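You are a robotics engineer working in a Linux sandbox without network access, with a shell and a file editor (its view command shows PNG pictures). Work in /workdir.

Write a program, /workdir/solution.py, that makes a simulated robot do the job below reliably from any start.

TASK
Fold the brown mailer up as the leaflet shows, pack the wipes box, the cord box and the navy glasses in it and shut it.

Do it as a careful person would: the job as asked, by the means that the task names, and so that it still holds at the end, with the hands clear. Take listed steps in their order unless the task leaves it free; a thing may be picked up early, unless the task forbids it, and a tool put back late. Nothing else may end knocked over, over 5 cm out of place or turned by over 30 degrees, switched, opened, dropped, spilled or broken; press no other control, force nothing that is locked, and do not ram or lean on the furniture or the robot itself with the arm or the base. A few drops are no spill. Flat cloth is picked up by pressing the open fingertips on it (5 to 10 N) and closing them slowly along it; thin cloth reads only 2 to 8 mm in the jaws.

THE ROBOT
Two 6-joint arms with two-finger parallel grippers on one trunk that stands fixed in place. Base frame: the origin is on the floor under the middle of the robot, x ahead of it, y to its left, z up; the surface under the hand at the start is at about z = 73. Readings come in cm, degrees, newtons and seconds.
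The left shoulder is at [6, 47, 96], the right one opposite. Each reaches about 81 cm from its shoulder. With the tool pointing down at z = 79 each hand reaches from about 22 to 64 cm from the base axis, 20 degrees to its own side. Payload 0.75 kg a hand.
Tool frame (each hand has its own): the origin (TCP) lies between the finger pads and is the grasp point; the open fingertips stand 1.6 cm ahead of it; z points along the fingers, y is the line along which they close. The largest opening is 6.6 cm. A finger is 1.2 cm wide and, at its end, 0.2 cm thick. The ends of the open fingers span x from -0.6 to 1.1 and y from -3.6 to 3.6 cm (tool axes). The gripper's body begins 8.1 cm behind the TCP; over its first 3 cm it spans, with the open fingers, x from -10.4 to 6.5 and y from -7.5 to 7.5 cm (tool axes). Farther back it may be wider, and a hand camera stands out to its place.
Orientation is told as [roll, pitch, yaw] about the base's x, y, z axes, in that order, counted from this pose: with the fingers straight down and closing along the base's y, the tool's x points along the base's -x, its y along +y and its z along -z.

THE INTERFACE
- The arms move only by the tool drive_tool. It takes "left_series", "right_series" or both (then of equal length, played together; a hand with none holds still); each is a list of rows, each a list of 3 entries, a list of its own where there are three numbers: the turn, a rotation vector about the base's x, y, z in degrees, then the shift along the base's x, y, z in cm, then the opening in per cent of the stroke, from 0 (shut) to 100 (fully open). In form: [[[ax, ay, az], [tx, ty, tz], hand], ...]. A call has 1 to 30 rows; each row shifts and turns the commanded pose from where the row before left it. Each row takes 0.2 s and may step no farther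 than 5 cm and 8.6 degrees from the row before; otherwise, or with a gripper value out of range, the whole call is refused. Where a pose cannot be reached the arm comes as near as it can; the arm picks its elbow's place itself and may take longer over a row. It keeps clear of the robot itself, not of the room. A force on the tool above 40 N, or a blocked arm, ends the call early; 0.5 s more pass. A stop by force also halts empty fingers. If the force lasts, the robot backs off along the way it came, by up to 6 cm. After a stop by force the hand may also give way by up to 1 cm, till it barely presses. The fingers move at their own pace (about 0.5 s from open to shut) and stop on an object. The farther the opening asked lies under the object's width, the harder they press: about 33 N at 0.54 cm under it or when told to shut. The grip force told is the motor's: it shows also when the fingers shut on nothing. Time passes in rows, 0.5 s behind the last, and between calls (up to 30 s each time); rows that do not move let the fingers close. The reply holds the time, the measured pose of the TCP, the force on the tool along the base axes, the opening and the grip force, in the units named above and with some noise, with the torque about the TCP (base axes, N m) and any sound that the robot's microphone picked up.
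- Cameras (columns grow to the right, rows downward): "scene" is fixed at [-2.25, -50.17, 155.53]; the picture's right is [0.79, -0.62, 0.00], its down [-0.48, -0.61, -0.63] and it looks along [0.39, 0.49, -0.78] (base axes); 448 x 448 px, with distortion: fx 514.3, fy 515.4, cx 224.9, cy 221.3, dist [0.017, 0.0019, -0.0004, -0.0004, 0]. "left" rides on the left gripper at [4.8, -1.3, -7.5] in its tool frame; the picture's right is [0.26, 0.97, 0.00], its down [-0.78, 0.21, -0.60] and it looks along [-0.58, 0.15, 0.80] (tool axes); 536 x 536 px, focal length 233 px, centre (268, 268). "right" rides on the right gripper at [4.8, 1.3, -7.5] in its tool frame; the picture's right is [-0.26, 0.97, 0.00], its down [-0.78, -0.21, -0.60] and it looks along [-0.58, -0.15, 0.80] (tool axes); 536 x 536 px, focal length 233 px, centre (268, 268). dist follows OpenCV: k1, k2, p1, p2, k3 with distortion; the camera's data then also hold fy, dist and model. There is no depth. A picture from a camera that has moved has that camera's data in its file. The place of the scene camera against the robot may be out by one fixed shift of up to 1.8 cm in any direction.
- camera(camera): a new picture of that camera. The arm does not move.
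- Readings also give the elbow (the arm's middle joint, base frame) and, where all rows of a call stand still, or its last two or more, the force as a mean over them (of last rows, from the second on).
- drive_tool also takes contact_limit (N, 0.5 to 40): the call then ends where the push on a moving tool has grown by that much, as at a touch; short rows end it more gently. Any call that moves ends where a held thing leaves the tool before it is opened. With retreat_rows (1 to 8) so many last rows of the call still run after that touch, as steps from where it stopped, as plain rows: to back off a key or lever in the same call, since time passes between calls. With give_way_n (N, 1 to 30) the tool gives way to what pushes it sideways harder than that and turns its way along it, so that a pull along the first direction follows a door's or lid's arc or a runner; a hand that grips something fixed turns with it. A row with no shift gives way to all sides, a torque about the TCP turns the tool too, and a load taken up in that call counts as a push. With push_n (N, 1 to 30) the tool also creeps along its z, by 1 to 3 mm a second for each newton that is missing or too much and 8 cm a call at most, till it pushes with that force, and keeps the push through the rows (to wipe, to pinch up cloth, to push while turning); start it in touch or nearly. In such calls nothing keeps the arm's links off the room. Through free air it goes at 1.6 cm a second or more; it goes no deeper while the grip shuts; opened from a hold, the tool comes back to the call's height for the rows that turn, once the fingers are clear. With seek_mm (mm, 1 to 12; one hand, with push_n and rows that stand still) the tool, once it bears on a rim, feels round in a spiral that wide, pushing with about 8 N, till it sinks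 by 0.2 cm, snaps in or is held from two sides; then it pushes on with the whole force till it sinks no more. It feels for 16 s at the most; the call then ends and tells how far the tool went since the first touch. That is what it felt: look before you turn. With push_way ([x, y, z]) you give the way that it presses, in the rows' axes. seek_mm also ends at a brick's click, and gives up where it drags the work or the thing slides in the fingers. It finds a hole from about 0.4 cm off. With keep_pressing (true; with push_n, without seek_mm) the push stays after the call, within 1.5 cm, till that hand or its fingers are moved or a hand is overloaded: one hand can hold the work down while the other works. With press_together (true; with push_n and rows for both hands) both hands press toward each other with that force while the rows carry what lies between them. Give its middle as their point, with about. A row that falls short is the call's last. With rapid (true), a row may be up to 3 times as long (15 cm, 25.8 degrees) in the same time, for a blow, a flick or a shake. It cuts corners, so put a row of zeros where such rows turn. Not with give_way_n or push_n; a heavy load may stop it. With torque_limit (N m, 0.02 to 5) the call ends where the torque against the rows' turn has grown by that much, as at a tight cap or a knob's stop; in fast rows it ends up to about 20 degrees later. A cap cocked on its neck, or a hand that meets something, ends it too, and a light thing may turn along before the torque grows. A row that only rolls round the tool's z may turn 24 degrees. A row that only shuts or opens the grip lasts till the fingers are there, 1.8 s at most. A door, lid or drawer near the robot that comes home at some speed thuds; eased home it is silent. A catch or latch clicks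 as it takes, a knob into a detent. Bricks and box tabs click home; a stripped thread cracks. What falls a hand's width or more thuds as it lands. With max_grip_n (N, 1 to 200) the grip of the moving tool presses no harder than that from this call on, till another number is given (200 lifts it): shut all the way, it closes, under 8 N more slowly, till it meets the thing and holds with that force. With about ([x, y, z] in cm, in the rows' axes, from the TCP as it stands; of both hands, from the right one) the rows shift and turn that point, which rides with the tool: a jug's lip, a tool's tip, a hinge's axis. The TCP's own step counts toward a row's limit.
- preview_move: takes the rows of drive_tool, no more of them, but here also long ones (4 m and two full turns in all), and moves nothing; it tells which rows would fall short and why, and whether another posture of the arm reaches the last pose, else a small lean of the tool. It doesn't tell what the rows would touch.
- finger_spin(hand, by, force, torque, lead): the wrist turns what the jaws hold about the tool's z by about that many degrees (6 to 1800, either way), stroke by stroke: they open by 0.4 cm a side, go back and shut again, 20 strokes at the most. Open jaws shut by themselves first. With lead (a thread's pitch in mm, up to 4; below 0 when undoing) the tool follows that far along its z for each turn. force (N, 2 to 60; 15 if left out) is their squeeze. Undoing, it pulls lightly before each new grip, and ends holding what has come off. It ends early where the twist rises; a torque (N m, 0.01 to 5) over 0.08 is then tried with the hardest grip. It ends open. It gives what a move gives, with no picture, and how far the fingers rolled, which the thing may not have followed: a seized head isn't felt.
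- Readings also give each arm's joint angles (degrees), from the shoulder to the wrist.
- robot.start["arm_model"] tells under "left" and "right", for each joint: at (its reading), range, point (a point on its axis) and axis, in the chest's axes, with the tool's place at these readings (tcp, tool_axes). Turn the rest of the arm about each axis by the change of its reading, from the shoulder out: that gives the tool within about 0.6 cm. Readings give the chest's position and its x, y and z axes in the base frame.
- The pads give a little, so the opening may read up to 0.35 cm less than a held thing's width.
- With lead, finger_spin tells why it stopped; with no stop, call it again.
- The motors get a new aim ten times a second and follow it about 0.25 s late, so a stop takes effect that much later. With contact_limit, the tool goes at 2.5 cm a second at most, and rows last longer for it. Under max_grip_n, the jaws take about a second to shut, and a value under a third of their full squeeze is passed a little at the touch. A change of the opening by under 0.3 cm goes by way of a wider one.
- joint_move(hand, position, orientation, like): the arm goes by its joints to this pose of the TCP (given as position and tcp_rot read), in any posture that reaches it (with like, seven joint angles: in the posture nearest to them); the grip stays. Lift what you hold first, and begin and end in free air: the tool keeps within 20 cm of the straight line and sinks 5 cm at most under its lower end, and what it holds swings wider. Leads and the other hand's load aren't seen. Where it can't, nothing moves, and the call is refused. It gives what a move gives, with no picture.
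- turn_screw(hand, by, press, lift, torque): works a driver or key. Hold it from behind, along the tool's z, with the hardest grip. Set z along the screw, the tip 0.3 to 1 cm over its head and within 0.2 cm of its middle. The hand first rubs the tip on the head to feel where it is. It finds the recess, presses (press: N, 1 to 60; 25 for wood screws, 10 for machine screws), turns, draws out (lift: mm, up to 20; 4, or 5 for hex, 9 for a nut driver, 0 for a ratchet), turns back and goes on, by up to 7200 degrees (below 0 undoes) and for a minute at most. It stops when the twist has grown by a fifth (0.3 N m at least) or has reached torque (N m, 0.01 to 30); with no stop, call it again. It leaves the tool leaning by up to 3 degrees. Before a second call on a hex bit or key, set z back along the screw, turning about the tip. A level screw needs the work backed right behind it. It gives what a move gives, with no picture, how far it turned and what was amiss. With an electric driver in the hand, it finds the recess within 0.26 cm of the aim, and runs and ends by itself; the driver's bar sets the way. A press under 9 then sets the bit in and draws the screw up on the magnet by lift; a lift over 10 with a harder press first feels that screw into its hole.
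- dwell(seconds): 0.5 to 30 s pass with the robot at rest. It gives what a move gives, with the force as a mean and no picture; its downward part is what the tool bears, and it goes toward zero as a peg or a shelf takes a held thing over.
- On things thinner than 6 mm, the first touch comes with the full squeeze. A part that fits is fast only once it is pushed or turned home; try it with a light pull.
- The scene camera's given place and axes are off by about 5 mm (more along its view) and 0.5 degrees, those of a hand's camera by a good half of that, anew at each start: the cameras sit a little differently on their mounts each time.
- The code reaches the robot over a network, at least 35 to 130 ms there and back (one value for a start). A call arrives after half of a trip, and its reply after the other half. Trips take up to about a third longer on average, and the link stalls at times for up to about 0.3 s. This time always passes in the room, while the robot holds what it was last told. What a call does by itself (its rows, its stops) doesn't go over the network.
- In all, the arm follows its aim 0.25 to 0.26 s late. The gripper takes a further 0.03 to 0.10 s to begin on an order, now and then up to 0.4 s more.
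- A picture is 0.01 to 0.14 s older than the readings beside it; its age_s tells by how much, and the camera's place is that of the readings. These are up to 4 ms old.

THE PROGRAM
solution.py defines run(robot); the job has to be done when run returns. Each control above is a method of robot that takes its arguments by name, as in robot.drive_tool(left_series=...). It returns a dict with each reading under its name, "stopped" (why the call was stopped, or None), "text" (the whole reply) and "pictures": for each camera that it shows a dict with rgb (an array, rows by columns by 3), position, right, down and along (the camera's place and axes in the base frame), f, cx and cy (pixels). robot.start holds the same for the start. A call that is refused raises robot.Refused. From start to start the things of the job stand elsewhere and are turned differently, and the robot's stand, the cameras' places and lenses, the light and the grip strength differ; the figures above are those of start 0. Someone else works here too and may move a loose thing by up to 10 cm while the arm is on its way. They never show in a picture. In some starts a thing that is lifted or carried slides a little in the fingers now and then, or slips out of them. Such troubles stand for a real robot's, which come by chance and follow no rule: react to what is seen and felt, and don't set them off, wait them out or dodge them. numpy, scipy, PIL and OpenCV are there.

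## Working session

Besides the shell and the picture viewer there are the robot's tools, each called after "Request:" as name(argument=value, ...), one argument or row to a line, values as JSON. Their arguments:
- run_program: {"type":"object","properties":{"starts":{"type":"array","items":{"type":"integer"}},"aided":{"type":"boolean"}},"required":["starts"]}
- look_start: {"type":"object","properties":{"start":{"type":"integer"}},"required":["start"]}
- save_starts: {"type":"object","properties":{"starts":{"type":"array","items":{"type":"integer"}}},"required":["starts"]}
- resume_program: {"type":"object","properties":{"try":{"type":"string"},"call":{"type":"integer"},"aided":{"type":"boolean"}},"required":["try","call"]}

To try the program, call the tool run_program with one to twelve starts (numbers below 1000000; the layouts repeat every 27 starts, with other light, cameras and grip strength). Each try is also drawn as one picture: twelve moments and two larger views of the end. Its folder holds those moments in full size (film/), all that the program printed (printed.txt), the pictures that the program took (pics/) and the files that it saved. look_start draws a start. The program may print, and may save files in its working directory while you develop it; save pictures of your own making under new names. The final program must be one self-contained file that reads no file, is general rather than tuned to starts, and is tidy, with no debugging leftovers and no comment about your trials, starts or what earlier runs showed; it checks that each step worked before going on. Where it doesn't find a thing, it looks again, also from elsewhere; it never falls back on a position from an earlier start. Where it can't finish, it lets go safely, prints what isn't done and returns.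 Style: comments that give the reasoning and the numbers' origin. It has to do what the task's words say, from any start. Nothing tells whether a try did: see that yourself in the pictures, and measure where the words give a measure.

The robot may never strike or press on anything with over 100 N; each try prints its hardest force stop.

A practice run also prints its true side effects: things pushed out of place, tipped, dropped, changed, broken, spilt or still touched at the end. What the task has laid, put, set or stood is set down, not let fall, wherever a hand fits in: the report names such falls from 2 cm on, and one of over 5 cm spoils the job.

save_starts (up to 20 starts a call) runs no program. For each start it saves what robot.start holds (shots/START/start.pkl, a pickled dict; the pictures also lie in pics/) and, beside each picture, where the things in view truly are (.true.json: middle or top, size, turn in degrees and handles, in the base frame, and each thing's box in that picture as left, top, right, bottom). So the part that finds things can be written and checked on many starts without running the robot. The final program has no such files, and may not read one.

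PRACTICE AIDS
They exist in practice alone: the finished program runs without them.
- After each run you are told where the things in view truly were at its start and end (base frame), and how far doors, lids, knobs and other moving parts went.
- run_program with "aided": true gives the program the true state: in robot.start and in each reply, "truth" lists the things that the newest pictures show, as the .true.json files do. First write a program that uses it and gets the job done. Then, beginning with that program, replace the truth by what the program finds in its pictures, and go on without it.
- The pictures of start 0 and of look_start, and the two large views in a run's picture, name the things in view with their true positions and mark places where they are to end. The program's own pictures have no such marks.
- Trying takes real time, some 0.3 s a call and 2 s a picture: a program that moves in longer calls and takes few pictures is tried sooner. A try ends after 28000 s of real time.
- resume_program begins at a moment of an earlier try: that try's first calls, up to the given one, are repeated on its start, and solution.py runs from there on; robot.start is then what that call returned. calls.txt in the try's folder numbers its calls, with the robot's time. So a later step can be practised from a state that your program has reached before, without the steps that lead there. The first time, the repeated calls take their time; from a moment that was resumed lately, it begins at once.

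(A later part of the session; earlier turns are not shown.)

```bash
cd /workdir; cat src/d_job.py
```

```text
# ---------------------------------------------------------------- the job

CORNER = 0.55       # half the width of a fingertip


def backed(pose, distance):
    """The pose drawn back along the fingers, with no force."""
    return pose._replace(tip=pose.tip - pose.axes[:, 2] * distance, push=np.zeros(3))


def raised(pose, height):
    return pose._replace(tip=pose.tip + Z * height, push=np.zeros(3))


def lowest_spot(axes, gap):
    """The corner of the fingertips that meets a level surface first."""
    return vec(-CORNER * np.tanh(30 * axes[2, 0]), -gap / 2 * np.tanh(30 * axes[2, 1]), 0)


def deck_distance(points):
    """The robot's deck ends at x = 17.6 and has its top at z = 83.3."""
    return np.maximum(points[:, 0] - 17.6, points[:, 2] - 83.3).min()


class Job:
    def __init__(self, robot):
        self.rig = Rig(robot)
        self.arms = self.rig.arms
        self.mailer = None

    # ------------------------------------------------------------ getting about

    def rest_pose(self, side):
        return self.mailer.pose(side, (-2, 21, 15), aim(-85, 60, -120), STROKE)

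    def travel(self, targets, leave=8.0, approach=8.0, within=0.12):
        """Bring hands to poses in free air: back along the fingers, round the outside, and in."""
        paths = {}
        for side, target in targets.items():
            here = self.arms[side].goal
            first, last = backed(here, leave), backed(target, approach)
            middle = self.arms[side].between(first, last, 0.5)
            if np.linalg.norm(turn_of(first.axes @ last.axes.T)) > 35:
                middle = middle._replace(tip=self.mailer.pose(side, (-2, 22, 13), last.axes).tip)
            paths[side] = [backed(here, 0), first, middle, last, target]
        if not self.rig.place(paths, within=within, pace=4.0):
            raise Trouble("an arm was stopped on its way")

    def go(self, paths, **options):
        if not self.rig.move(paths, **options):
            raise Trouble("an arm was stopped on its way")

    def hold_down(self, side, point, axes=aim(-90, 58, 180), gap=0.0, force=22.0):
        """Press the blank on the table with both fingertips."""
        pose = self.mailer.pose(side, (*point, CARD), axes, gap, spot=lowest_spot(axes, gap))
        self.travel({side: raised(pose, 0.8)}, within=0.2)
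        self.rig.move({side: [pose, pose._replace(push=-force * Z)]}, pace=0.5)

    # ------------------------------------------------------------ folding

    def drag(self, target):
        """Slide the blank under two pressed fingertips."""
        def pressing(mailer, side):
            return mailer.pose(side, (along, 12, CARD + 0.2), aim(-90, 68, 180))

        start = self.mailer
        along = 8.0 if start.angles["back"] < 5 else 1.0
        self.travel({side: raised(pressing(start, side), 1) for side in SIDES}, leave=0, within=0.3)
        paths = {}
        for side in SIDES:
            poses = [pressing(Mailer(*(start.centre + (target.centre - start.centre) * share)[:2],
                                     start.yaw + (target.yaw - start.yaw) * share), side)
                     for share in np.linspace(0, 1, 5)]
            way = poses[-1].tip - poses[-2].tip
            pull = 4.0 * way / (np.linalg.norm(way) + 0.05)
            paths[side] = [poses[0], poses[0]._replace(push=-10 * Z),
                           *(pose._replace(push=pull - 10 * Z) for pose in poses[1:]),
                           poses[-1]._replace(push=-10 * Z), raised(poses[-1], 1)]
        self.rig.move(paths, pace=0.7, free=True)
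        self.mailer = target.folded(start.angles)

    def prise(self, side, crease, edge, inward, axes, angle, force):
        """Lift an edge that lies flat on the table, by the friction of a fingertip pushed against it.

        The hand turns half as far as the panel, or the edge would roll off the fingertip.
        """
        def at(point, push=(0, 0, 0), lift=0.0):
            fold, half = (Mailer(0, 0, 0, {crease: lift * share}) for share in (1, 0.5))
            return self.mailer.pose(side, fold.point(crease, *point), half.frames()[crease][0] @ axes, STROKE,
                                    fold.frames()[crease][0] @ push, (CORNER, STROKE / 2, 0))

        arm = self.arms[side]
        start = vec(*edge, 0) - inward * 0.5
        self.travel({side: at(start + Z)}, approach=4)
        self.go({side: [at(start), at(start, -3 * Z)]}, pace=0.4)
        rep('touch', side)
        edge = vec(*edge, (arm.pose().tip - at(start).tip)[2])
        # The fingertip sticks on the table at first. Eased slowly, it slides to the edge before it rises.
        easing = [at(edge, force * inward + up * Z) for up in np.linspace(-8, 2.5, 12)]
        rising = [at(edge, force * inward + 2.5 * Z, lift) for lift in (*np.arange(0.5, 4, 0.5), *np.linspace(5, angle, 6))]
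        self.go({side: easing + rising}, pace=0.4)
        rep('up', side)
        self.go({side: [at(edge, lift=angle), at(edge - 2 * inward, lift=angle)]}, pace=1.0, free=True)
        rep('off')

    def peg(self, side, back, front=0.0, depth=2.0):
        """The shut fingers behind the side edge of the tuck flap, with the back wall at an angle.

        With `front`, the blank is also tipped up about the front wall's crease.
        """
        pivot = vec(-HALF_DEPTH, 0, CARD / 2)
        bent = self.mailer.folded({"back": back})
        point = pivot + rot_y(-front) @ (bent.point("lid", 23.4, 8.1, -1.2) - pivot)
        slope = back + front
        axes = aim(np.interp(slope, (10, 60), (-74, -85)), np.interp(slope, (0, 15, 100, 130), (42, 27, 27, 35)))
        pose = bent.pose(side, point, axes, spot=(0, 0, -2.0))
        pose = raised(pose, max(0.0, TABLE + 0.55 - pose.tip[2]))
        return pose._replace(tip=pose.tip + unit(pose.axes[:, 2] * (1, 1, 0)) * (depth - 2.0))

    def lift_lid(self, side=LEFT):
        self.hold_down(-side, (10, -1))
        self.look()
        self.prise(side, "lid", (20.4, 9.9), rot_z(22) @ -X, rot_z(22) @ rot_y(5) @ aim(-90, 55), 44, 11)

    def raise_back(self, side=LEFT):
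        self.hold_down(-side, (-1.5, 3))
        self.look()
        angle = self.mailer.angles["back"]
        self.travel({side: self.peg(side, angle - 2, depth=-0.5)}, leave=3, approach=3)
        self.go({side: [self.peg(side, a, depth=2.4) for a in (angle - 2, angle + 6, angle + 15)]}, pace=0.7)
        rep('peg15', side)
        self.go({side: [self.peg(side, a, depth=2.4) for a in (30, 45, 60, 75)]}, pace=1.5)
        rep('peg', side)
        self.go({side: [self.peg(side, a) for a in (60, 45, 24)] + [self.peg(side, 24, depth=-2)]}, pace=2.0, free=True)
        rep('peg off')

    def tip_blank(self, side=LEFT):
        self.hold_down(-side, (-7.0, 0.5))
        self.look()
        angle = self.mailer.angles["back"]
        self.travel({side: self.peg(side, angle - 5, depth=-2)}, leave=3, approach=3)
        way = [(angle - 5, 0), (50, 5), (65, 12), (65, 25), (65, 40)]
        self.go({side: [self.peg(side, *angles) for angles in way]}, pace=1.5)
        rep('tipped', *SIDES)
        self.go({side: [self.peg(side, *angles) for angles in ((50, 30), (angle - 8, 12), (angle - 8, 12, -3))]},
                pace=2.0, free=True)
        rep('off')

    def raise_front(self, side=LEFT):
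        self.hold_down(-side, (2.5, 1.5))
        self.look()
        mailer, angle = self.mailer, self.mailer.angles["front"]

        def hook(angle, force=0.0, clear=0.0):
            radius, depth = (WALL, np.interp(angle, (25, 90), (min(1.2, start - 0.3), 1.2))) if angle < 105 else (5, 0)
            edge = mailer.folded({"front": angle}).point("front", -HALF_DEPTH - radius, 5.5, 0)
            return mailer.pose(side, edge - clear * X, rot_y(-4 - 0.15 * angle) @ aim(-90, 75, 180), STROKE,
                               force * unit((1, 0, np.interp(angle, (20, 90, 135), (0.4, 0, -1.5)))),
                               (-CORNER, STROKE / 2 + 0.1, -depth))

        start = WALL * sin(angle)
        self.travel({side: hook(angle, clear=0.8)}, approach=4)
        self.go({side: [hook(angle, 5), hook(35, 7), hook(50, 6)]}, pace=0.5)
        self.go({side: [hook(65, 5), hook(80, 4), hook(95, 4), hook(115, 4), hook(135, 4)]}, pace=0.8, rest=2)
        rep('135', side)
        self.go({side: [hook(110), hook(85), hook(62, clear=0.8)]}, pace=1.5, free=True)
        rep('off')
        self.go({side: [hook(80, 2), hook(95, 4), hook(115, 4), hook(135, 4), hook(137, 20)]}, pace=0.8, rest=8)
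        rep('135 hard', side)
        self.go({side: [hook(135), hook(110), hook(85), hook(62, clear=0.8), raised(hook(62, clear=0.8), 3)]}, pace=1.5, free=True)
        rep('off')

    def crease_back(self, side=LEFT):
        self.hold_down(-side, (0, 17.5), aim(-90, 45), STROKE)
        self.look()
        angle = self.mailer.angles["back"]
        self.travel({side: self.peg(side, angle - 5, depth=-2)}, leave=3, approach=3)
        self.go({side: [self.peg(side, a) for a in (angle - 5, 55, 70, 85, 100, 115, 130, 140)]}, pace=1.5)
        rep('140', *SIDES)
        self.go({side: [*(self.peg(side, a) for a in (130, 115, 100, 85, 70)), self.peg(side, 68, depth=-4)]},
                pace=2.5, free=True)
        rep('off')

    def press_back(self, side=LEFT):
        self.look()
        mailer = self.mailer

        def press(angle, force=0.0, clear=0.0):
            v, heading, dip, roll = (np.interp(angle, (75, 100, 120, 140), row) for row in (
                (7.6, 6.8, 5.5, 5.5), (-110, -114, -122, -135), (32, 38, 48, 58), (0, 0, -6, -12)))
            axes = aim(heading, dip, roll)
            return mailer.pose(side, mailer.folded({"back": angle}).point("back", 10.6, v, -0.25) + clear * X, axes,
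                               push=force * unit((-1, 0, np.interp(angle, (90, 135, 160), (0, -1.5, -3)))))

        def behind_lid(angle, depth=2.0, clear=0.0):
            point = mailer.folded({"back": 158, "lid": angle}).point("lid", 23.4, 8.1, 1.5 + clear)
            return mailer.pose(-side, point, aim(-94, 27), spot=(0, 0, -depth))

        self.travel({side: press(64, clear=1.8)}, leave=3, approach=7, within=0.3)
        self.go({side: [press(75, 1, 0.8), press(100, 2), press(120, 3), press(135, 5), press(146, 14), press(160, 21)]},
                pace=0.8, rest=2)
        rep('160', side)
        self.travel({-side: behind_lid(-14, -1, 0.8)}, approach=5, within=0.3)
        self.go({-side: [behind_lid(-14, 2, 0.8), behind_lid(-35), behind_lid(-54)]}, pace=1.5)
        rep('lid', *SIDES)
        self.go({-side: [behind_lid(-35), behind_lid(-14, 2, 0.8), behind_lid(-14, -6, 0.8)]}, pace=2.5, free=True)
        rep('lid off', side)
        self.go({side: [press(150, 4), press(135, 2), press(120, 1), press(100), press(78, clear=1.2)]}, pace=1.2, free=True)
        rep('off', side)

    def fold_ear(self, side, end):
        name = ("back ear" if end > 0 else "front ear", LEFT)
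        mailer = self.mailer

        def sweep(angle, radius, force=0.0):
            axes = (aim(np.interp(angle, (-30, 0, 90), (-100, -92, -75)), 40, -90) if end > 0 else
                    aim(-92, 48, -128))
            bent = mailer.folded({name: angle})
            point = bent.point(name, end * (HALF_DEPTH + 2.2), EAR_CREASE + radius, -0.4)
            inside = bent.point(name, end * (HALF_DEPTH + 2.2), EAR_CREASE + radius, 0.6)
            return mailer.pose(side, point, axes, push=force * (inside - point))

        angle = mailer.angles[name[0], side]
        start = sweep(angle - 5, 3.8)
        self.travel({side: start._replace(tip=start.tip + mailer.axes @ vec(1.8 * end, 0, 0))}, approach=6, within=0.3)
        self.go({side: [sweep(a, 3.5, 2.5) for a in np.linspace(angle + 15, 90, 6)]}, pace=0.7)
        rep('90', side)
        self.go({side: [sweep(115, 3.2, 2.5), sweep(140, 3.0, 2.5), sweep(160, 3.0, 2.5)]}, pace=0.7)
        rep('160', side)
        self.go({side: [sweep(130, 3.0), sweep(95, 3.0), sweep(55, 3.2)]}, pace=1.0, free=True)
        rep('off')

    def hold_base(self, side):
        self.hold_down(side, (-0.3, 3.2), rot_x(-22) @ aim(0, 78, 180))

    def fold_ears(self, side):
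        self.travel({side: self.rest_pose(side)}, approach=0, within=2)
        self.hold_base(-side)
        for end in (1, -1):
            self.look('scene', NAME[side])
            self.fold_ear(side, end)

    def right_wall(self, side, end):
        name = "back" if end > 0 else "front"
        mailer = self.mailer

        def push(angle, force=0.0, clear=0.0):
            point = mailer.folded({name: angle}).point(name, end * (HALF_DEPTH + 3.6), EAR_CREASE, -0.9 - clear)
            return mailer.pose(side, point, aim(-90, 31, -20), push=-end * force * X, spot=(0, 0, -1.5))

        self.travel({side: push(mailer.angles[name], clear=1.0)}, approach=5, within=0.3)
        self.go({side: [push(mailer.angles[name]), push(96, 3)]}, pace=0.5, rest=1)
        rep('pushed', side)
        self.go({side: [push(84, clear=0.8)]}, pace=0.8, free=True)
        rep('off')

    def raise_side(self, side, scoop=True):
        mailer = self.mailer
        outer, top, inner = (("outer", LEFT), ("top", LEFT), ("inner", LEFT))

        def under(angles, push, radius=1.3, clear=0.0, lean=42):
            point = mailer.folded(dict(zip((outer, top, inner), angles))).point(inner, -0.5, 16.82 + radius, -clear)
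            return mailer.pose(side, point, rot_x(-lean) @ aim(0, 90), STROKE, (0, *push), (0, STROKE / 2, 0))

        def out(pose, v, z):
            return pose._replace(tip=pose.tip + mailer.axes @ vec(0, v * side, z))

        first = under((0, 0, 8), (0, 0), 5.6, 0.6, 30)
        if scoop:
            self.rig.place({side: [out(first, 1.5, 1), out(first, 1.5, 0)]})
            self.go({side: [first, under((8, 0, 14), (0, 1), 4.2, 1.1, 38), under((20, 0, 20), (-0.5, 2), 2.8, 1.1)]}, pace=1.0)
        self.go({side: [under((38, 5, 15), (-1, 1.5), 1.5, 0.1), under((62, 8, 15), (-1.5, 1)), under((88, 10, 16), (-2, 0))]}, pace=1.0)
        self.go({side: [under((93, 35, 22), (-3, -4)), under((92, 65, 28), (-1, -8), lean=34)]}, pace=0.4)
        rep('65', side)
        last = under((40, 30, 14), (0, 0), clear=0.6)
        self.go({side: [under((85, 45, 16), (0, 0), lean=34), under((62, 35, 14), (0, 0)), last, out(last, 6, 1)]}, pace=2.0, free=True)
        rep('off', side)

    def astride(self, side, inside, outside, height, force=0.0, lean=0.0, dip=72.0):
        """One fingertip on either side of a side wall, each given by its v."""
        gap = (outside - inside) / cos(lean)
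        return self.mailer.pose(side, (0.4 - 0.25 * height, inside, height), rot_x(-lean) @ aim(0, dip, 180),
                                gap, -force * Z, (0, gap / 2, 0))

    def roll_side(self, side):
        def behind(angles, clear=0.0):
            bent = self.mailer.folded(dict(zip(strip(LEFT), angles)))
            _, v, z = bent.point(("inner", LEFT), 0, 18.5, -clear)
            return self.astride(side, v, v + 3.8, z, lean=14, dip=82)

        foot, top, inner = (self.mailer.angles[name] for name in strip(side))
        self.travel({side: behind((foot, top, inner), 3.5)}, leave=3, approach=0, within=0.15)
        self.go({side: [behind((55, top, inner), 0.6), behind((65, top + 5, inner)), behind((86, top + 15, inner + 5))]}, pace=0.7)
        rep('50', side)
        self.go({side: [self.astride(side, 7.3, 11.1, 6.8, 4, 8), self.astride(side, 7.2, 11.0, 5.5, 4, 4)]}, pace=0.4)
        rep('5.5', side)
        self.go({side: [self.astride(side, 7.1, 10.8, 4.3, 2), self.astride(side, 7.1, 10.7, 1.3, 1)]}, pace=0.6)
        rep('1.3', side)
        outward = self.mailer.axes @ vec(0, 8 * side, 3)
        self.go({side: self.astride(side, 9.13, 9.83, 1.8)._replace(push=outward)}, pace=0.15, rest=3)
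        rep('pinched', side)
        self.go({side: [self.astride(side, 9.13, 9.83, z, 12) for z in (1.8, 0.6)]}, pace=0.3, rest=1)
        rep('slid', side)
        self.go({side: self.astride(side, 9.13, 9.83, 0.9)})
        self.go({side: self.astride(side, 7.8, 11.2, 0.9)}, rest=2)
        rep('open', side)
        self.go({side: self.astride(side, 7.8, 11.2, 8)}, free=True)

    def press_top(self, side):
        self.rig.place({side: self.astride(side, 9.35, 9.35, 8)}, rest=2)
        self.go({side: [self.astride(side, 9.35, 9.35, 6.8, force) for force in (0, 14)]}, pace=0.4, rest=2)
        rep('top', side)
        self.go({side: [self.astride(side, 9.35, 9.35, z) for z in (6.8, 8.5)]}, free=True)
        rep('off', side)

    # ------------------------------------------------------------ packing

    def room(self, side, poses):
        """The least clearance of a hand from the mailer and the robot's deck along a path."""
        arm, least = self.arms[side], np.inf
        for a, b in zip(poses, poses[1:]):
            count = int(max(np.linalg.norm(b.tip - a.tip) / 3, arm.swing(a, b) / 15)) + 1
            for k in range(1, count + 1):
                pose = arm.between(a, b, k / count)
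                points = hand_points(side, pose)
                least = min(least, self.mailer.distance(points), deck_distance(points), arm.slack(pose) / 2)
                if least < 0:
                    return least
        return least

    def route(self, side, start, end):
        """The way between two poses that keeps clear best: straight, or round the side of the lid."""
        arm, ways = self.arms[side], [[start, end]]
        for v, z in itertools.product((22, 30), (11, 16)):
            hub = self.mailer.pose(side, (-3, v, z), start.axes).tip
            ways.append([start, start._replace(tip=hub), end._replace(tip=hub), end])
            wide = [pose._replace(tip=pose.tip + side * Y * np.clip(side * (hub - pose.tip)[1], 0, 12)) for pose in (start, end)]
            ways.append([start, wide[0], arm.between(start, end, 0.5)._replace(tip=hub), wide[1], end])
        rooms = []
        for way in ways:
            rooms.append(self.room(side, way))
            if rooms[-1] > 2:
                break
        return ways[int(np.argmax(rooms))][1:]

    def grips(self, thing, place):
        """Ways to take a thing, best first: the hand, its pose, and its axes on the thing."""
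        found = []
        if thing is GLASSES:
            holds, points = [aim(0, 90, 0), aim(0, 90, 180)], [vec(-3.2, 0, 0.9), vec(3.2, 0, 0.9)]
        else:
            holds = [aim(heading, 70, roll) for heading in (0, 180) for roll in (0, 180)]
            points = [vec(0, 0, 0.55)]
        for side, hold, point in itertools.product(SIDES, holds, points):
            pose = Pose(place.foot + rot_z(place.yaw) @ point, rot_z(place.yaw) @ hold, STROKE)
            room = self.room(side, [raised(pose, 9), pose])
            if room > 0.7:
                effort = self.arms[side].swing(self.rest_pose(side), pose) / 200 - side * place.foot[1] / 20
                found.append((effort - min(room, 3), side, pose, hold))
        return [grip[1:] for grip in sorted(found, key=lambda grip: grip[0])]

    def pack(self, thing):
        place = self.find(thing)
        side, pose, hold = self.grips(thing, place)[0]
        arm = self.arms[side]
        self.rig.place({side: self.route(side, arm.goal, raised(pose, 6))}, pace=4, within=0.3)
        self.look(NAME[side])
        self.rig.place({side: raised(pose, 2.5)})
        self.rig.place({side: pose}, pace=1.0, within=0.25)
        rep('down', side)
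        self.go({side: pose._replace(gap=0.0)}, rest=5, max_grip_n=8)
        rep('grip', side)
        width = arm.opening
        self.rig.carrying = True
        self.go({side: raised(arm.goal, 7)}, pace=1.5)
        rep('up', side)
        self.look(NAME[side])
        mailer = self.mailer
        if thing is GLASSES:
            spots = [Place(mailer.centre + Z * (CARD + WIPES.size[2]), mailer.yaw + yaw) for yaw in (90, -90)]
        else:
            foot = mailer.centre + mailer.axes @ vec(0.3, 3.1 if thing is CORD else -3.1, CARD)
            spots = [Place(foot, mailer.yaw + (0 if hold[0, 2] > 0 else 180))]
        offset = (pose.tip - place.foot) @ rot_z(place.yaw)
        goal = max((Pose(spot.foot + rot_z(spot.yaw) @ offset, rot_z(spot.yaw) @ hold, 0.0) for spot in spots), key=arm.slack)
        if thing is GLASSES:
            goal = goal._replace(tip=goal.tip + mailer.axes @ vec(0.4, 0, 0.3), axes=turn(-8 * mailer.axes[:, 1]) @ goal.axes)
        over = goal._replace(tip=vec(*goal.tip[:2], TABLE + 9.5) - mailer.axes[:, 0] * 2)
        self.rig.place({side: self.route(side, arm.goal, over)}, within=0.5)
        self.rig.place({side: goal._replace(tip=vec(*goal.tip[:2], TABLE + 8.5))})
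        self.look('left', 'right')
        self.go({side: [raised(goal, 1), goal._replace(push=-2 * Z)]}, pace=0.8)
        rep('set', side)
        self.rig.carrying = False
        free = goal._replace(gap=width + 1.0)
        self.go({side: free}, rest=2, max_grip_n=200)
        self.go({side: [free._replace(tip=vec(*goal.tip[:2], TABLE + 8.5)), over._replace(gap=free.gap)]}, pace=1.5, free=True)
        self.look('left', 'right')
        rep('off', side)
        self.go({side: self.route(side, arm.goal, self.rest_pose(side))}, pace=4, free=True)

    # ------------------------------------------------------------ shutting

    def on_tuck(self, side, **angles):
        return self.mailer.folded(angles).on(side, "tuck", (25.0, 4.6), tool_axes(vec(-sin(12), -cos(12), 0), X))

    def on_wing(self, side, angle):
        return self.mailer.folded({("wing", LEFT): angle}).on(
            side, ("wing", LEFT), (15.7, 11.6), tool_axes(vec(-sin(55), -cos(55), 0), Y))

    def clip(self, side, angle, behind, out=0.0, radius=3.4, **angles):
        _, v, z = Mailer(0, 0, 0, {("wing", LEFT): angle}).point(("wing", LEFT), 0, WING_CREASE + radius, 0)
        return self.mailer.folded(angles).on(side, "lid", (16.6, v + out + 0.1, (z - behind) / 2),
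                                             tool_axes(vec(-sin(30), -cos(30), 0), X), z + behind)

    def pinch(self, side, pose):
        self.travel({side: pose._replace(gap=3.5)}, leave=0, approach=7, within=0.25)
        self.go({side: pose}, rest=2, max_grip_n=200)
        rep('pinch', side)

    def let_go(self, side):
        pose = self.arms[side].goal._replace(gap=3.0, push=np.zeros(3))
        self.go({side: pose}, rest=2)
        self.go({side: backed(pose, 7)}, free=True)
        rep('let go')

    def crease_tuck(self, side=RIGHT):
        self.pinch(-side, self.on_wing(-side, self.mailer.angles["wing", -side]))
        self.pinch(side, self.on_tuck(side))
        self.go({side: [self.on_tuck(side, tuck=angle) for angle in np.linspace(self.mailer.angles["tuck"], 118, 8)]})
        rep('tuck', side)
        self.go({side: [self.on_tuck(side, tuck=angle) for angle in (100, 85, 70, 56)]})
        self.mailer = self.mailer.folded({"tuck": 56})
        rep('56')

    def fold_wing(self, side):
        self.go({side: [self.on_wing(side, angle) for angle in (20, 40, 60, 80, 96, 80, 62, 48)]})
        self.let_go(side)
        self.rig.place({side: [self.clip(side, 43, 1.5, out) for out in (4, 1)]}, within=0.2)
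        self.go({side: [self.clip(side, angle, 1.5) for angle in (50, 70, 90, 105)]}, pace=0.5)
        rep('105', side)
        self.go({side: [self.clip(side, angle, 0.0) for angle in (125, 145, 160, 168)]}, pace=0.3)
        self.go({side: self.clip(side, 170, 0.0)._replace(gap=0.0)}, rest=6, max_grip_n=12)
        rep('clip', side)

    def unclip(self, side):
        self.go({side: [self.clip(side, *stage) for stage in (
            (160, 0.1, 0, 3.4), (140, 0.3, 0, 4.4), (110, 0.5, 0, 5.8), (90, 0.6, 1, 5.8), (90, 0.6, 7, 5.8))]}, pace=0.7, free=True)
        self.mailer = self.mailer.folded({("wing", side): 92})
        rep('off')

    def lower_lid(self, side):
        way = (*np.linspace(self.mailer.angles["lid"], 58, 6), 46, 35, 24)
        self.go({side: [self.clip(side, 170, 0.0, lid=angle)._replace(gap=0.0, push=-2 * Z) for angle in way[:6]]})
        rep('58', side)
        self.go({side: [self.clip(side, 170, 0.0, lid=angle)._replace(gap=0.0, push=-2 * Z) for angle in way[6:]]})
        rep('24', side)
        self.mailer = self.mailer.folded({"lid": 24})

    def hold_wall(self, side):
        axes = aim(-90, 38)
        pose = self.mailer.pose(side, (-1.7, 9.55, 6.6), axes, 4.6, spot=lowest_spot(axes, 0))
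        self.travel({side: raised(pose, 0.8)}, leave=0, approach=4)
        self.go({side: [pose, pose._replace(push=-18 * Z)]}, pace=0.5)
        rep('held', side)

    def enter_tuck(self, side=RIGHT):
        self.hold_wall(-side)
        mailer = self.mailer

        def ridge(tuck, lid, gap=6.0, pitch=0.0, force=0.0, clear=0.0):
            near = mailer.folded({"tuck": tuck, "lid": lid}).point("tuck", TUCK_CREASE + 3.4, 1.0, -clear)
            push = force * vec(-cos(lid + tuck), 0, -sin(lid + tuck) - 0.3)
            return mailer.pose(side, near, rot_y(-pitch) @ aim(-90, 62 + 0.35 * pitch), gap, push, (0, -gap / 2, 0))

        tuck, lid = mailer.angles["tuck"], mailer.angles["lid"]
        self.travel({side: ridge(tuck, lid, clear=1.0)}, leave=0, approach=2, within=0.2)
        self.go({side: [ridge(tuck, lid), ridge(tuck + 15, 42, force=1.5), ridge(95, 46, force=3), ridge(112, 48, force=4)]}, pace=0.4, rest=1, max_grip_n=200)
        rep('112', side)
        self.go({side: [ridge(118, 54, 4.6, 14, 4), ridge(118, 60, 4.3, 20, 3), ridge(116, 66, 4.3, 24, 3)]}, pace=0.3, turn_pace=3, rest=1)
        rep('entered', side)

        def on_lid(lid, force):
            point = mailer.folded({"lid": lid}).point("lid", TUCK_CREASE - 4.2, 1.0, 0)
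            return mailer.pose(side, point, rot_y(np.interp(lid, (68, 85), (0, 12))) @ aim(-90, 62), 6.0, -force * Z, (0, 3.0, 0))
        self.go({side: [on_lid(68, 3), on_lid(76, 4)]}, pace=0.5, rest=1)
        rep('76', side)
        self.go({-side: backed(self.arms[-side].goal, 5)}, pace=1, free=True)
        self.go({side: [on_lid(85, 5), on_lid(91, 8)]}, pace=0.5, rest=2)
        rep('shut', side)
        self.go({side: [raised(on_lid(91, 0), 6)]}, pace=1, free=True)
        rep('off')
```

```bash
cd /workdir; cat src/c_1view.py src/c_3things.py
```

```text
# ---------------------------------------------------------------- pictures
# Only the hands' cameras are used: an arm often hides the table from the scene camera.

Edges = namedtuple("Edges", "panel points pixels normals")


def mount(side):
    """The given place and axes (right, down, along) of a hand's camera in its tool frame."""
    return vec(4.82, -1.28 * side, -7.46), rot_z(-90 - 14.83 * side) @ rot_x(36.64) @ rot_z(180)


def sample(image, pixels):
    """The image at fractional pixels; zero outside it."""
    flat = pixels.reshape(-1, pixels.shape[-2], 2).astype(np.float32)
    return cv2.remap(image, flat, None, cv2.INTER_LINEAR).reshape(pixels.shape[:-1] + image.shape[2:])


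def paint(image, pixels, value=1):
    """Fill the convex hull of the pixels."""
    corners = cv2.convexHull(np.round(np.clip(pixels, -4000, 4000) * 8).astype(np.int32))
    cv2.fillConvexPoly(image, corners, value, shift=3)


def grown(mask, radius):
    return cv2.dilate(mask.astype(np.uint8), cv2.getStructuringElement(cv2.MORPH_ELLIPSE, (2 * radius + 1,) * 2)) > 0


def lattice(xs, ys, z):
    return np.stack([*np.meshgrid(xs, ys, indexing="ij"), np.full((len(xs), len(ys)), z)], -1)


class View:
    """A picture from a hand's camera, and where that camera truly stood."""

    def __init__(self, arm, picture, other):
        self.arm, self.focal, self.middle = arm, picture["f"], vec(picture["cx"], picture["cy"]) - 0.5
        place, axes = mount(arm.side)
        tool = np.column_stack([picture[name] for name in ("right", "down", "along")]) @ axes.T
        self.joints = solve_joints(arm.side, picture["position"] - tool @ place, tool, arm.joints)
        self.settle(arm.miscount, arm.askew)
        self.rgb = cv2.GaussianBlur(picture["rgb"].astype(np.float32), (0, 0), 0.7)
        self.brown = self.rgb[..., 0] - self.rgb[..., 2]
        joints = chain(other.side, other.joints + other.miscount)[2]
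        cube = np.array(list(itertools.product((-3.0, 3.0), repeat=3)))
        limbs = [np.vstack([a + cube, b + cube]) for a, b in (joints[1:3], joints[2:4])]
        hidden = np.zeros(self.brown.shape, np.uint8)
        for part in (*hand_parts(arm.side, arm.pose())[:2], *hand_parts(other.side, other.pose()), *limbs):
            self.paint(hidden, part)
        hidden[[0, -1]] = hidden[:, [0, -1]] = 1
        self.clear = (~grown(hidden, 6)).astype(np.float32)

    def settle(self, miscount, askew):
        tcp, tool = chain(self.arm.side, self.joints + miscount)[:2]
        place, axes = mount(self.arm.side)
        self.place, self.axes = tcp + tool @ (place + askew[3:]), tool @ turn(askew[:3]) @ axes

    def project(self, points):
        seen = (points - self.place) @ self.axes
        return self.middle + self.focal * seen[..., :2] / np.maximum(seen[..., 2:], 0.01)

    def paint(self, image, corners, value=1):
        """Draw a convex body, without the part that lies behind the lens."""
        depth = (corners - self.place) @ self.axes[:, 2] - 1.0
        if depth.max() <= 0:
            return
        if depth.min() < 0:
            a, b = np.nonzero((depth[:, None] > 0) & (depth <= 0))
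            cuts = corners[a] + (corners[b] - corners[a]) * (depth[a] / (depth[a] - depth[b]))[:, None]
            corners = np.vstack([corners[depth > 0], cuts])
        scale = len(image) / len(self.brown)
        paint(image, (self.project(corners) + 0.5) * scale - 0.5, value)

    def colours(self):
        """Logarithms of red, green and blue against those of the bare table."""
        return np.log((self.rgb + 4) / (self.arm.grey + 4)).astype(np.float32)

    def card(self):
        """From 1 where the picture shows card to -1 where it does not; 0 where an arm hides it."""
        red, _, blue = np.moveaxis(self.colours(), -1, 0)
        # Card is 0.45 to 0.7 redder than the table on this scale, in light and in shade.
        return np.clip(np.minimum(red - blue - 0.25, 1.1 - red + blue) / 0.1, -1, 1) * self.clear

    def edges(self, points, along, outward, reach):
        """Near each point of an outline, the pixel where the brown ends, and how sharply it does."""
        pixels = self.project(points)
        tangents = self.project(points + 0.1 * along) - pixels
        tangents /= np.linalg.norm(tangents, axis=1)[:, None] + 1e-9
        normals = tangents[:, ::-1] * (-1, 1)
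        normals *= np.sign(((self.project(points + 0.1 * outward) - pixels) * normals).sum(1))[:, None]
        steps = np.arange(-reach - 1, reach + 1.01, 0.25)
        lines = pixels[:, None] + normals[:, None] * steps[:, None]
        profile = np.mean([sample(self.brown, lines + k * tangents[:, None]) for k in (-1.5, 0, 1.5)], 0)
        fall = profile[:, :-8] - profile[:, 8:]
        found = pixels + normals * steps[4:-4][fall.argmax(1)][:, None]
        return found, normals, fall.max(1) * sample(self.clear, found) * sample(self.clear, pixels)


def rim(spacing=0.5):
    """Points along the panels' outlines: the panel's number, the point, its outward normal, and
    whether the table lies beside it on the flat blank."""
    rows = []
    for number, panel in enumerate(PANELS.values()):
        for a, b in zip(panel.outline, np.roll(panel.outline, -1, 0)):
            count = int(np.linalg.norm(b - a) / spacing)
            rows += [(number, *(a + (b - a) * (k + 0.5) / count), 0, *unit(b - a)[::-1] * (1, -1), 0) for k in range(count)]
    rows = np.array(rows)
    points, normals = rows[:, 1:4], rows[:, 4:]
    bare = np.min([beyond(name, points + normals * out) for name in PANELS for out in (0.3, 0.8)], 0) > 0.2
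    return rows[:, 0].astype(int), points, normals, bare


RIM_PANEL, RIM_POINT, RIM_NORMAL, RIM_BARE = rim()


def spot_blank(view):
    """Where the flat blank fits best on the table as one picture shows it, and how much of it is seen."""
    cell, half = 0.8, 38
    xs, ys = np.arange(-15, 85, cell), np.arange(-60, 60, cell)
    seen = sample(view.card(), view.project(lattice(xs, ys, TABLE + CARD)))
    shape = np.zeros((2 * half + 1,) * 2, np.uint8)
    for panel in PANELS.values():
        paint(shape, panel.outline[:, ::-1] / cell + half)
    # Only a band on either side of the outline counts, for the floor is brown as well.
    stencil = (grown(shape == 0, 4) & (shape > 0)).astype(np.float32) - (grown(shape, 4) & (shape == 0))
    stencil += 0.3 * shape
    best = []
    for yaw in range(-90, 90, 3):
        turned = cv2.warpAffine(stencil, cv2.getRotationMatrix2D((half, half), yaw, 1), stencil.shape)
        _, score, _, (column, row) = cv2.minMaxLoc(cv2.matchTemplate(seen, turned, cv2.TM_CCORR))
        best.append((score / abs(stencil).sum(), xs[row + half], ys[column + half], yaw))
    score, *place = max(best)
    return Mailer(*place), score


def trace_blank(view):
    """Match the flat blank's outline in a picture whose own place is in doubt."""
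    mailer, score = spot_blank(view)
    if score < 0.15:
        return None
    flat, outward = RIM_POINT[RIM_BARE] + CARD * Z, RIM_NORMAL[RIM_BARE]

    def placed(error):
        axes = turn(error[:3])
        return axes @ mailer.axes, view.place + axes @ (mailer.centre - view.place) + error[3:]

    def misses(error):
        axes, origin = placed(error)
        return np.r_[((view.project(flat[good] @ axes.T + origin) - pixels[good]) * normals[good]).sum(1), 0.1 * error]

    error = np.zeros(6)
    for reach in (16, 12, 8, 5, 3, 3):
        axes, origin = placed(error)
        pixels, normals, fall = view.edges(flat @ axes.T + origin, np.cross(outward, Z) @ axes.T, outward @ axes.T, reach)
        good = fall > 6
        if good.sum() < 50:
            return None
        error = least_squares(misses, error, loss="cauchy", f_scale=reach / 5).x
    if np.median(abs(misses(error))) > 0.6:
        return None
    return mailer, Edges(0, flat[good], pixels[good], normals[good])


def table_grey(views):
    """The colour of the bare table to one camera: the commonest that is about neutral."""
    points = lattice(np.arange(28, 66), np.arange(-36, 30), TABLE)
    rgb = np.vstack([sample(view.rgb * view.clear[..., None], view.project(points)).reshape(-1, 3) for view in views])
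    rgb = rgb[rgb.min(1) > 50]
    warmth = np.log(rgb[:, 0] / rgb[:, 2])
    return np.median(rgb[abs(warmth - np.percentile(warmth, 20)) < 0.12], 0)


def calibrate(views):
    """Find the arms' miscounts, the cameras' seats and the flat blank's place from pictures of it."""
    arms = list(dict.fromkeys(view.arm for view in views))
    for arm in arms:
        arm.grey = table_grey([view for view in views if view.arm is arm])
    traces = {view: trace for view in views if (trace := trace_blank(view))}
    if not traces:
        return None
    # How far each is to be expected off: six joints, the camera's turn and place.
    doubt = np.tile(np.r_[1, 1, 1, 3, 2, 2.5, [0.25] * 3, [0.2] * 3], len(arms))

    def misses(unknown):
        mailer, found = Mailer(*unknown[:3]), []
        for view, (_, edges) in traces.items():
            view.settle(*np.split(unknown[3:].reshape(len(arms), -1)[arms.index(view.arm)], 2))
            found.append(((view.project(edges.points @ mailer.axes.T + mailer.centre) - edges.pixels) * edges.normals).sum(1))
        return found

    first = np.median([(*mailer.centre[:2], mailer.yaw) for mailer, _ in traces.values()], 0)
    unknown = np.r_[first, 0 * doubt]
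    for scale in (5.0, 0.6):
        unknown = least_squares(lambda x: np.concatenate([*misses(x), np.tile(x[3:] / doubt * 0.2, 25)]),
                                unknown, loss="cauchy", f_scale=scale).x
    agreeing = [view.arm for view, miss in zip(traces, misses(unknown)) if np.median(abs(miss)) < 0.9]
    DEV(locals())
    if any(agreeing.count(arm) < 0.3 * len(views) for arm in arms):
        return None
    for arm, values in zip(arms, unknown[3:].reshape(len(arms), -1)):
        arm.miscount, arm.askew = np.split(values, 2)
        arm.resume()
    for view in views:
        view.settle(view.arm.miscount, view.arm.askew)
    return Mailer(*unknown[:3])


# ---------------------------------------------------------------- finding the things

def corners_of(thing, place, margin=0.0):
    half = vec(*thing.size[:2]) / 2 + margin
    return np.array(list(itertools.product(*zip(-half, half), (0, thing.size[2])))) @ rot_z(place.yaw).T + place.foot


def likeness(view, thing):
    """From 0 to 1, how much each pixel has the thing's colour and not that of the tray, the tin or the card."""
    red, green, blue = np.moveaxis(view.colours(), -1, 0)
    tests = {WIPES: (green - red - 0.15, green - blue),
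             CORD: (red - green - 0.33, 0.3 - abs(green - blue)),
             GLASSES: (blue - green - 0.15, 0.35 - abs(green - red), -red - 0.2)}[thing]
    return np.clip(np.min(tests, 0) / 0.12, 0, 1)


def stencil_of(thing, yaw, slant, cell, half):
    """The thing as it shows on a level plane through its top, from a camera at that slant."""
    def cells(points):
        return ((points[:, :2] - points[:, 2:] * slant) / cell + half)[:, ::-1]

    shape = np.zeros((2 * half + 1,) * 2, np.uint8)
    if thing is GLASSES:
        # Half of the front, from the bridge round one rim and its hinge. It is arched and lies aslant.
        line = np.array([(0, 1.1), (0.9, 1.0), (1.5, 1.85), (2.6, 2.25), (4.2, 2.2), (5.7, 1.5), (6.7, 1.45), (5.9, 1.3),
                         (5.9, 0.2), (5.4, -1.3), (4.5, -2.05), (3.4, -2.25), (2.25, -1.85), (1.3, -0.75), (0.9, 1.0)])
        x, y = np.vstack([line[::-1] * (-1, 1), line]).T
        frame = cells(np.c_[x, y, -0.07 * x - 0.02 * x ** 2] @ rot_z(yaw).T)
        cv2.polylines(shape, [np.round(frame * 8).astype(np.int32)], False, 255, 1, cv2.LINE_AA, 3)
    else:
        paint(shape, cells(corners_of(thing, Place(-thing.size[2] * Z, yaw))))
    around = grown(shape, 5) & (shape == 0)
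    return np.float32(shape / shape.sum() - around / around.sum())


def spot_thing(view, thing):
    """How well the thing is seen in a picture, and its place; (0, None) if it is not clearly seen."""
    cell, half, height = 0.2, 42, 2.05 if thing is GLASSES else thing.size[2]
    xs, ys = np.arange(6, 84, cell), np.arange(-66, 54, cell)
    points = lattice(xs, ys, TABLE + height)
    slants = (view.place - points)[..., :2] / (view.place[2] - TABLE - height)
    seen = sample(likeness(view, thing) * view.clear, view.project(points)) * (np.linalg.norm(slants, axis=2) < 1.5)
    _, _, blobs, middles = cv2.connectedComponentsWithStats(grown(seen > 0.5, 4).astype(np.uint8))
    best = 0.0, None
    for area, (column, row) in zip(blobs[1:, 4] * cell ** 2, middles[1:].astype(int)):
        top, left = row - half - 15, column - half - 15
        if not 30 < area < 250 or min(top, left) < 0 or row + half >= len(xs) or column + half >= len(ys):
            continue
        patch = seen[top:row + half + 16, left:column + half + 16]
        for yaw in range(0, 360 if thing is GLASSES else 180, 2):
            stencil = stencil_of(thing, yaw, slants[row, column], cell, half)
            _, score, _, (j, i) = cv2.minMaxLoc(cv2.matchTemplate(patch, stencil, cv2.TM_CCORR))
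            if score > best[0]:
                best = score, Place(vec(xs[top + i + half], ys[left + j + half], TABLE), yaw)
    score, place = best
    if place and thing is not GLASSES and sample(view.clear, view.project(corners_of(thing, place))).mean() < 0.85:
        return 0.0, None
    return best if score > (0.36 if thing is GLASSES else 0.62) else (0.0, None)


class Ground:
    """A map of the table top, half a centimetre to the cell."""
    CELL = 0.5
    XS, YS = np.arange(10, 80, CELL), np.arange(-60, 55, CELL)

    def __init__(self, views, mailer, places):
        points = lattice(self.XS, self.YS, TABLE)
        bare = shown = 0
        for view in views:
            pixels = view.project(points)
            colours, clear = sample(view.colours(), pixels), sample(view.clear, pixels) > 0.99
            grey = clear & (np.ptp(colours, axis=2) < 0.13)
            if grey.any():
                bare = bare + (grey & (abs(colours[..., 1] - np.median(colours[grey, 1]) + 0.2) < 0.45))
                shown = shown + clear
        bare = (bare >= 0.5 * shown) & (shown >= 2)
        own = self.cover(mailer.corners()) | self.cover([corners_of(*item, 2.0) for item in places.items()])
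        # The table's top is convex, so it is the hull of the wide bare patches round the blank.
        self.table = np.zeros(bare.shape, np.uint8)
        _, patches = cv2.connectedComponents(grown(~grown(~bare, 4), 4).astype(np.uint8))
        beside = np.setdiff1d(patches[grown(own, 2) & (points[..., 0] > mailer.centre[0])], 0)
        paint(self.table, np.argwhere(np.isin(patches, beside) | self.cover(mailer.corners()[2:5]))[:, ::-1])
        self.table = self.table > 0
        self.clutter = grown(~grown(~self.table | bare | grown(own, 3), 2), 2)

    def cover(self, bodies):
        """The cells under convex bodies."""
        mask = np.zeros((len(self.XS), len(self.YS)), np.uint8)
        for corners in bodies:
            paint(mask, (corners[:, 1::-1] - (self.YS[0], self.XS[0])) / self.CELL)
        return mask > 0
```

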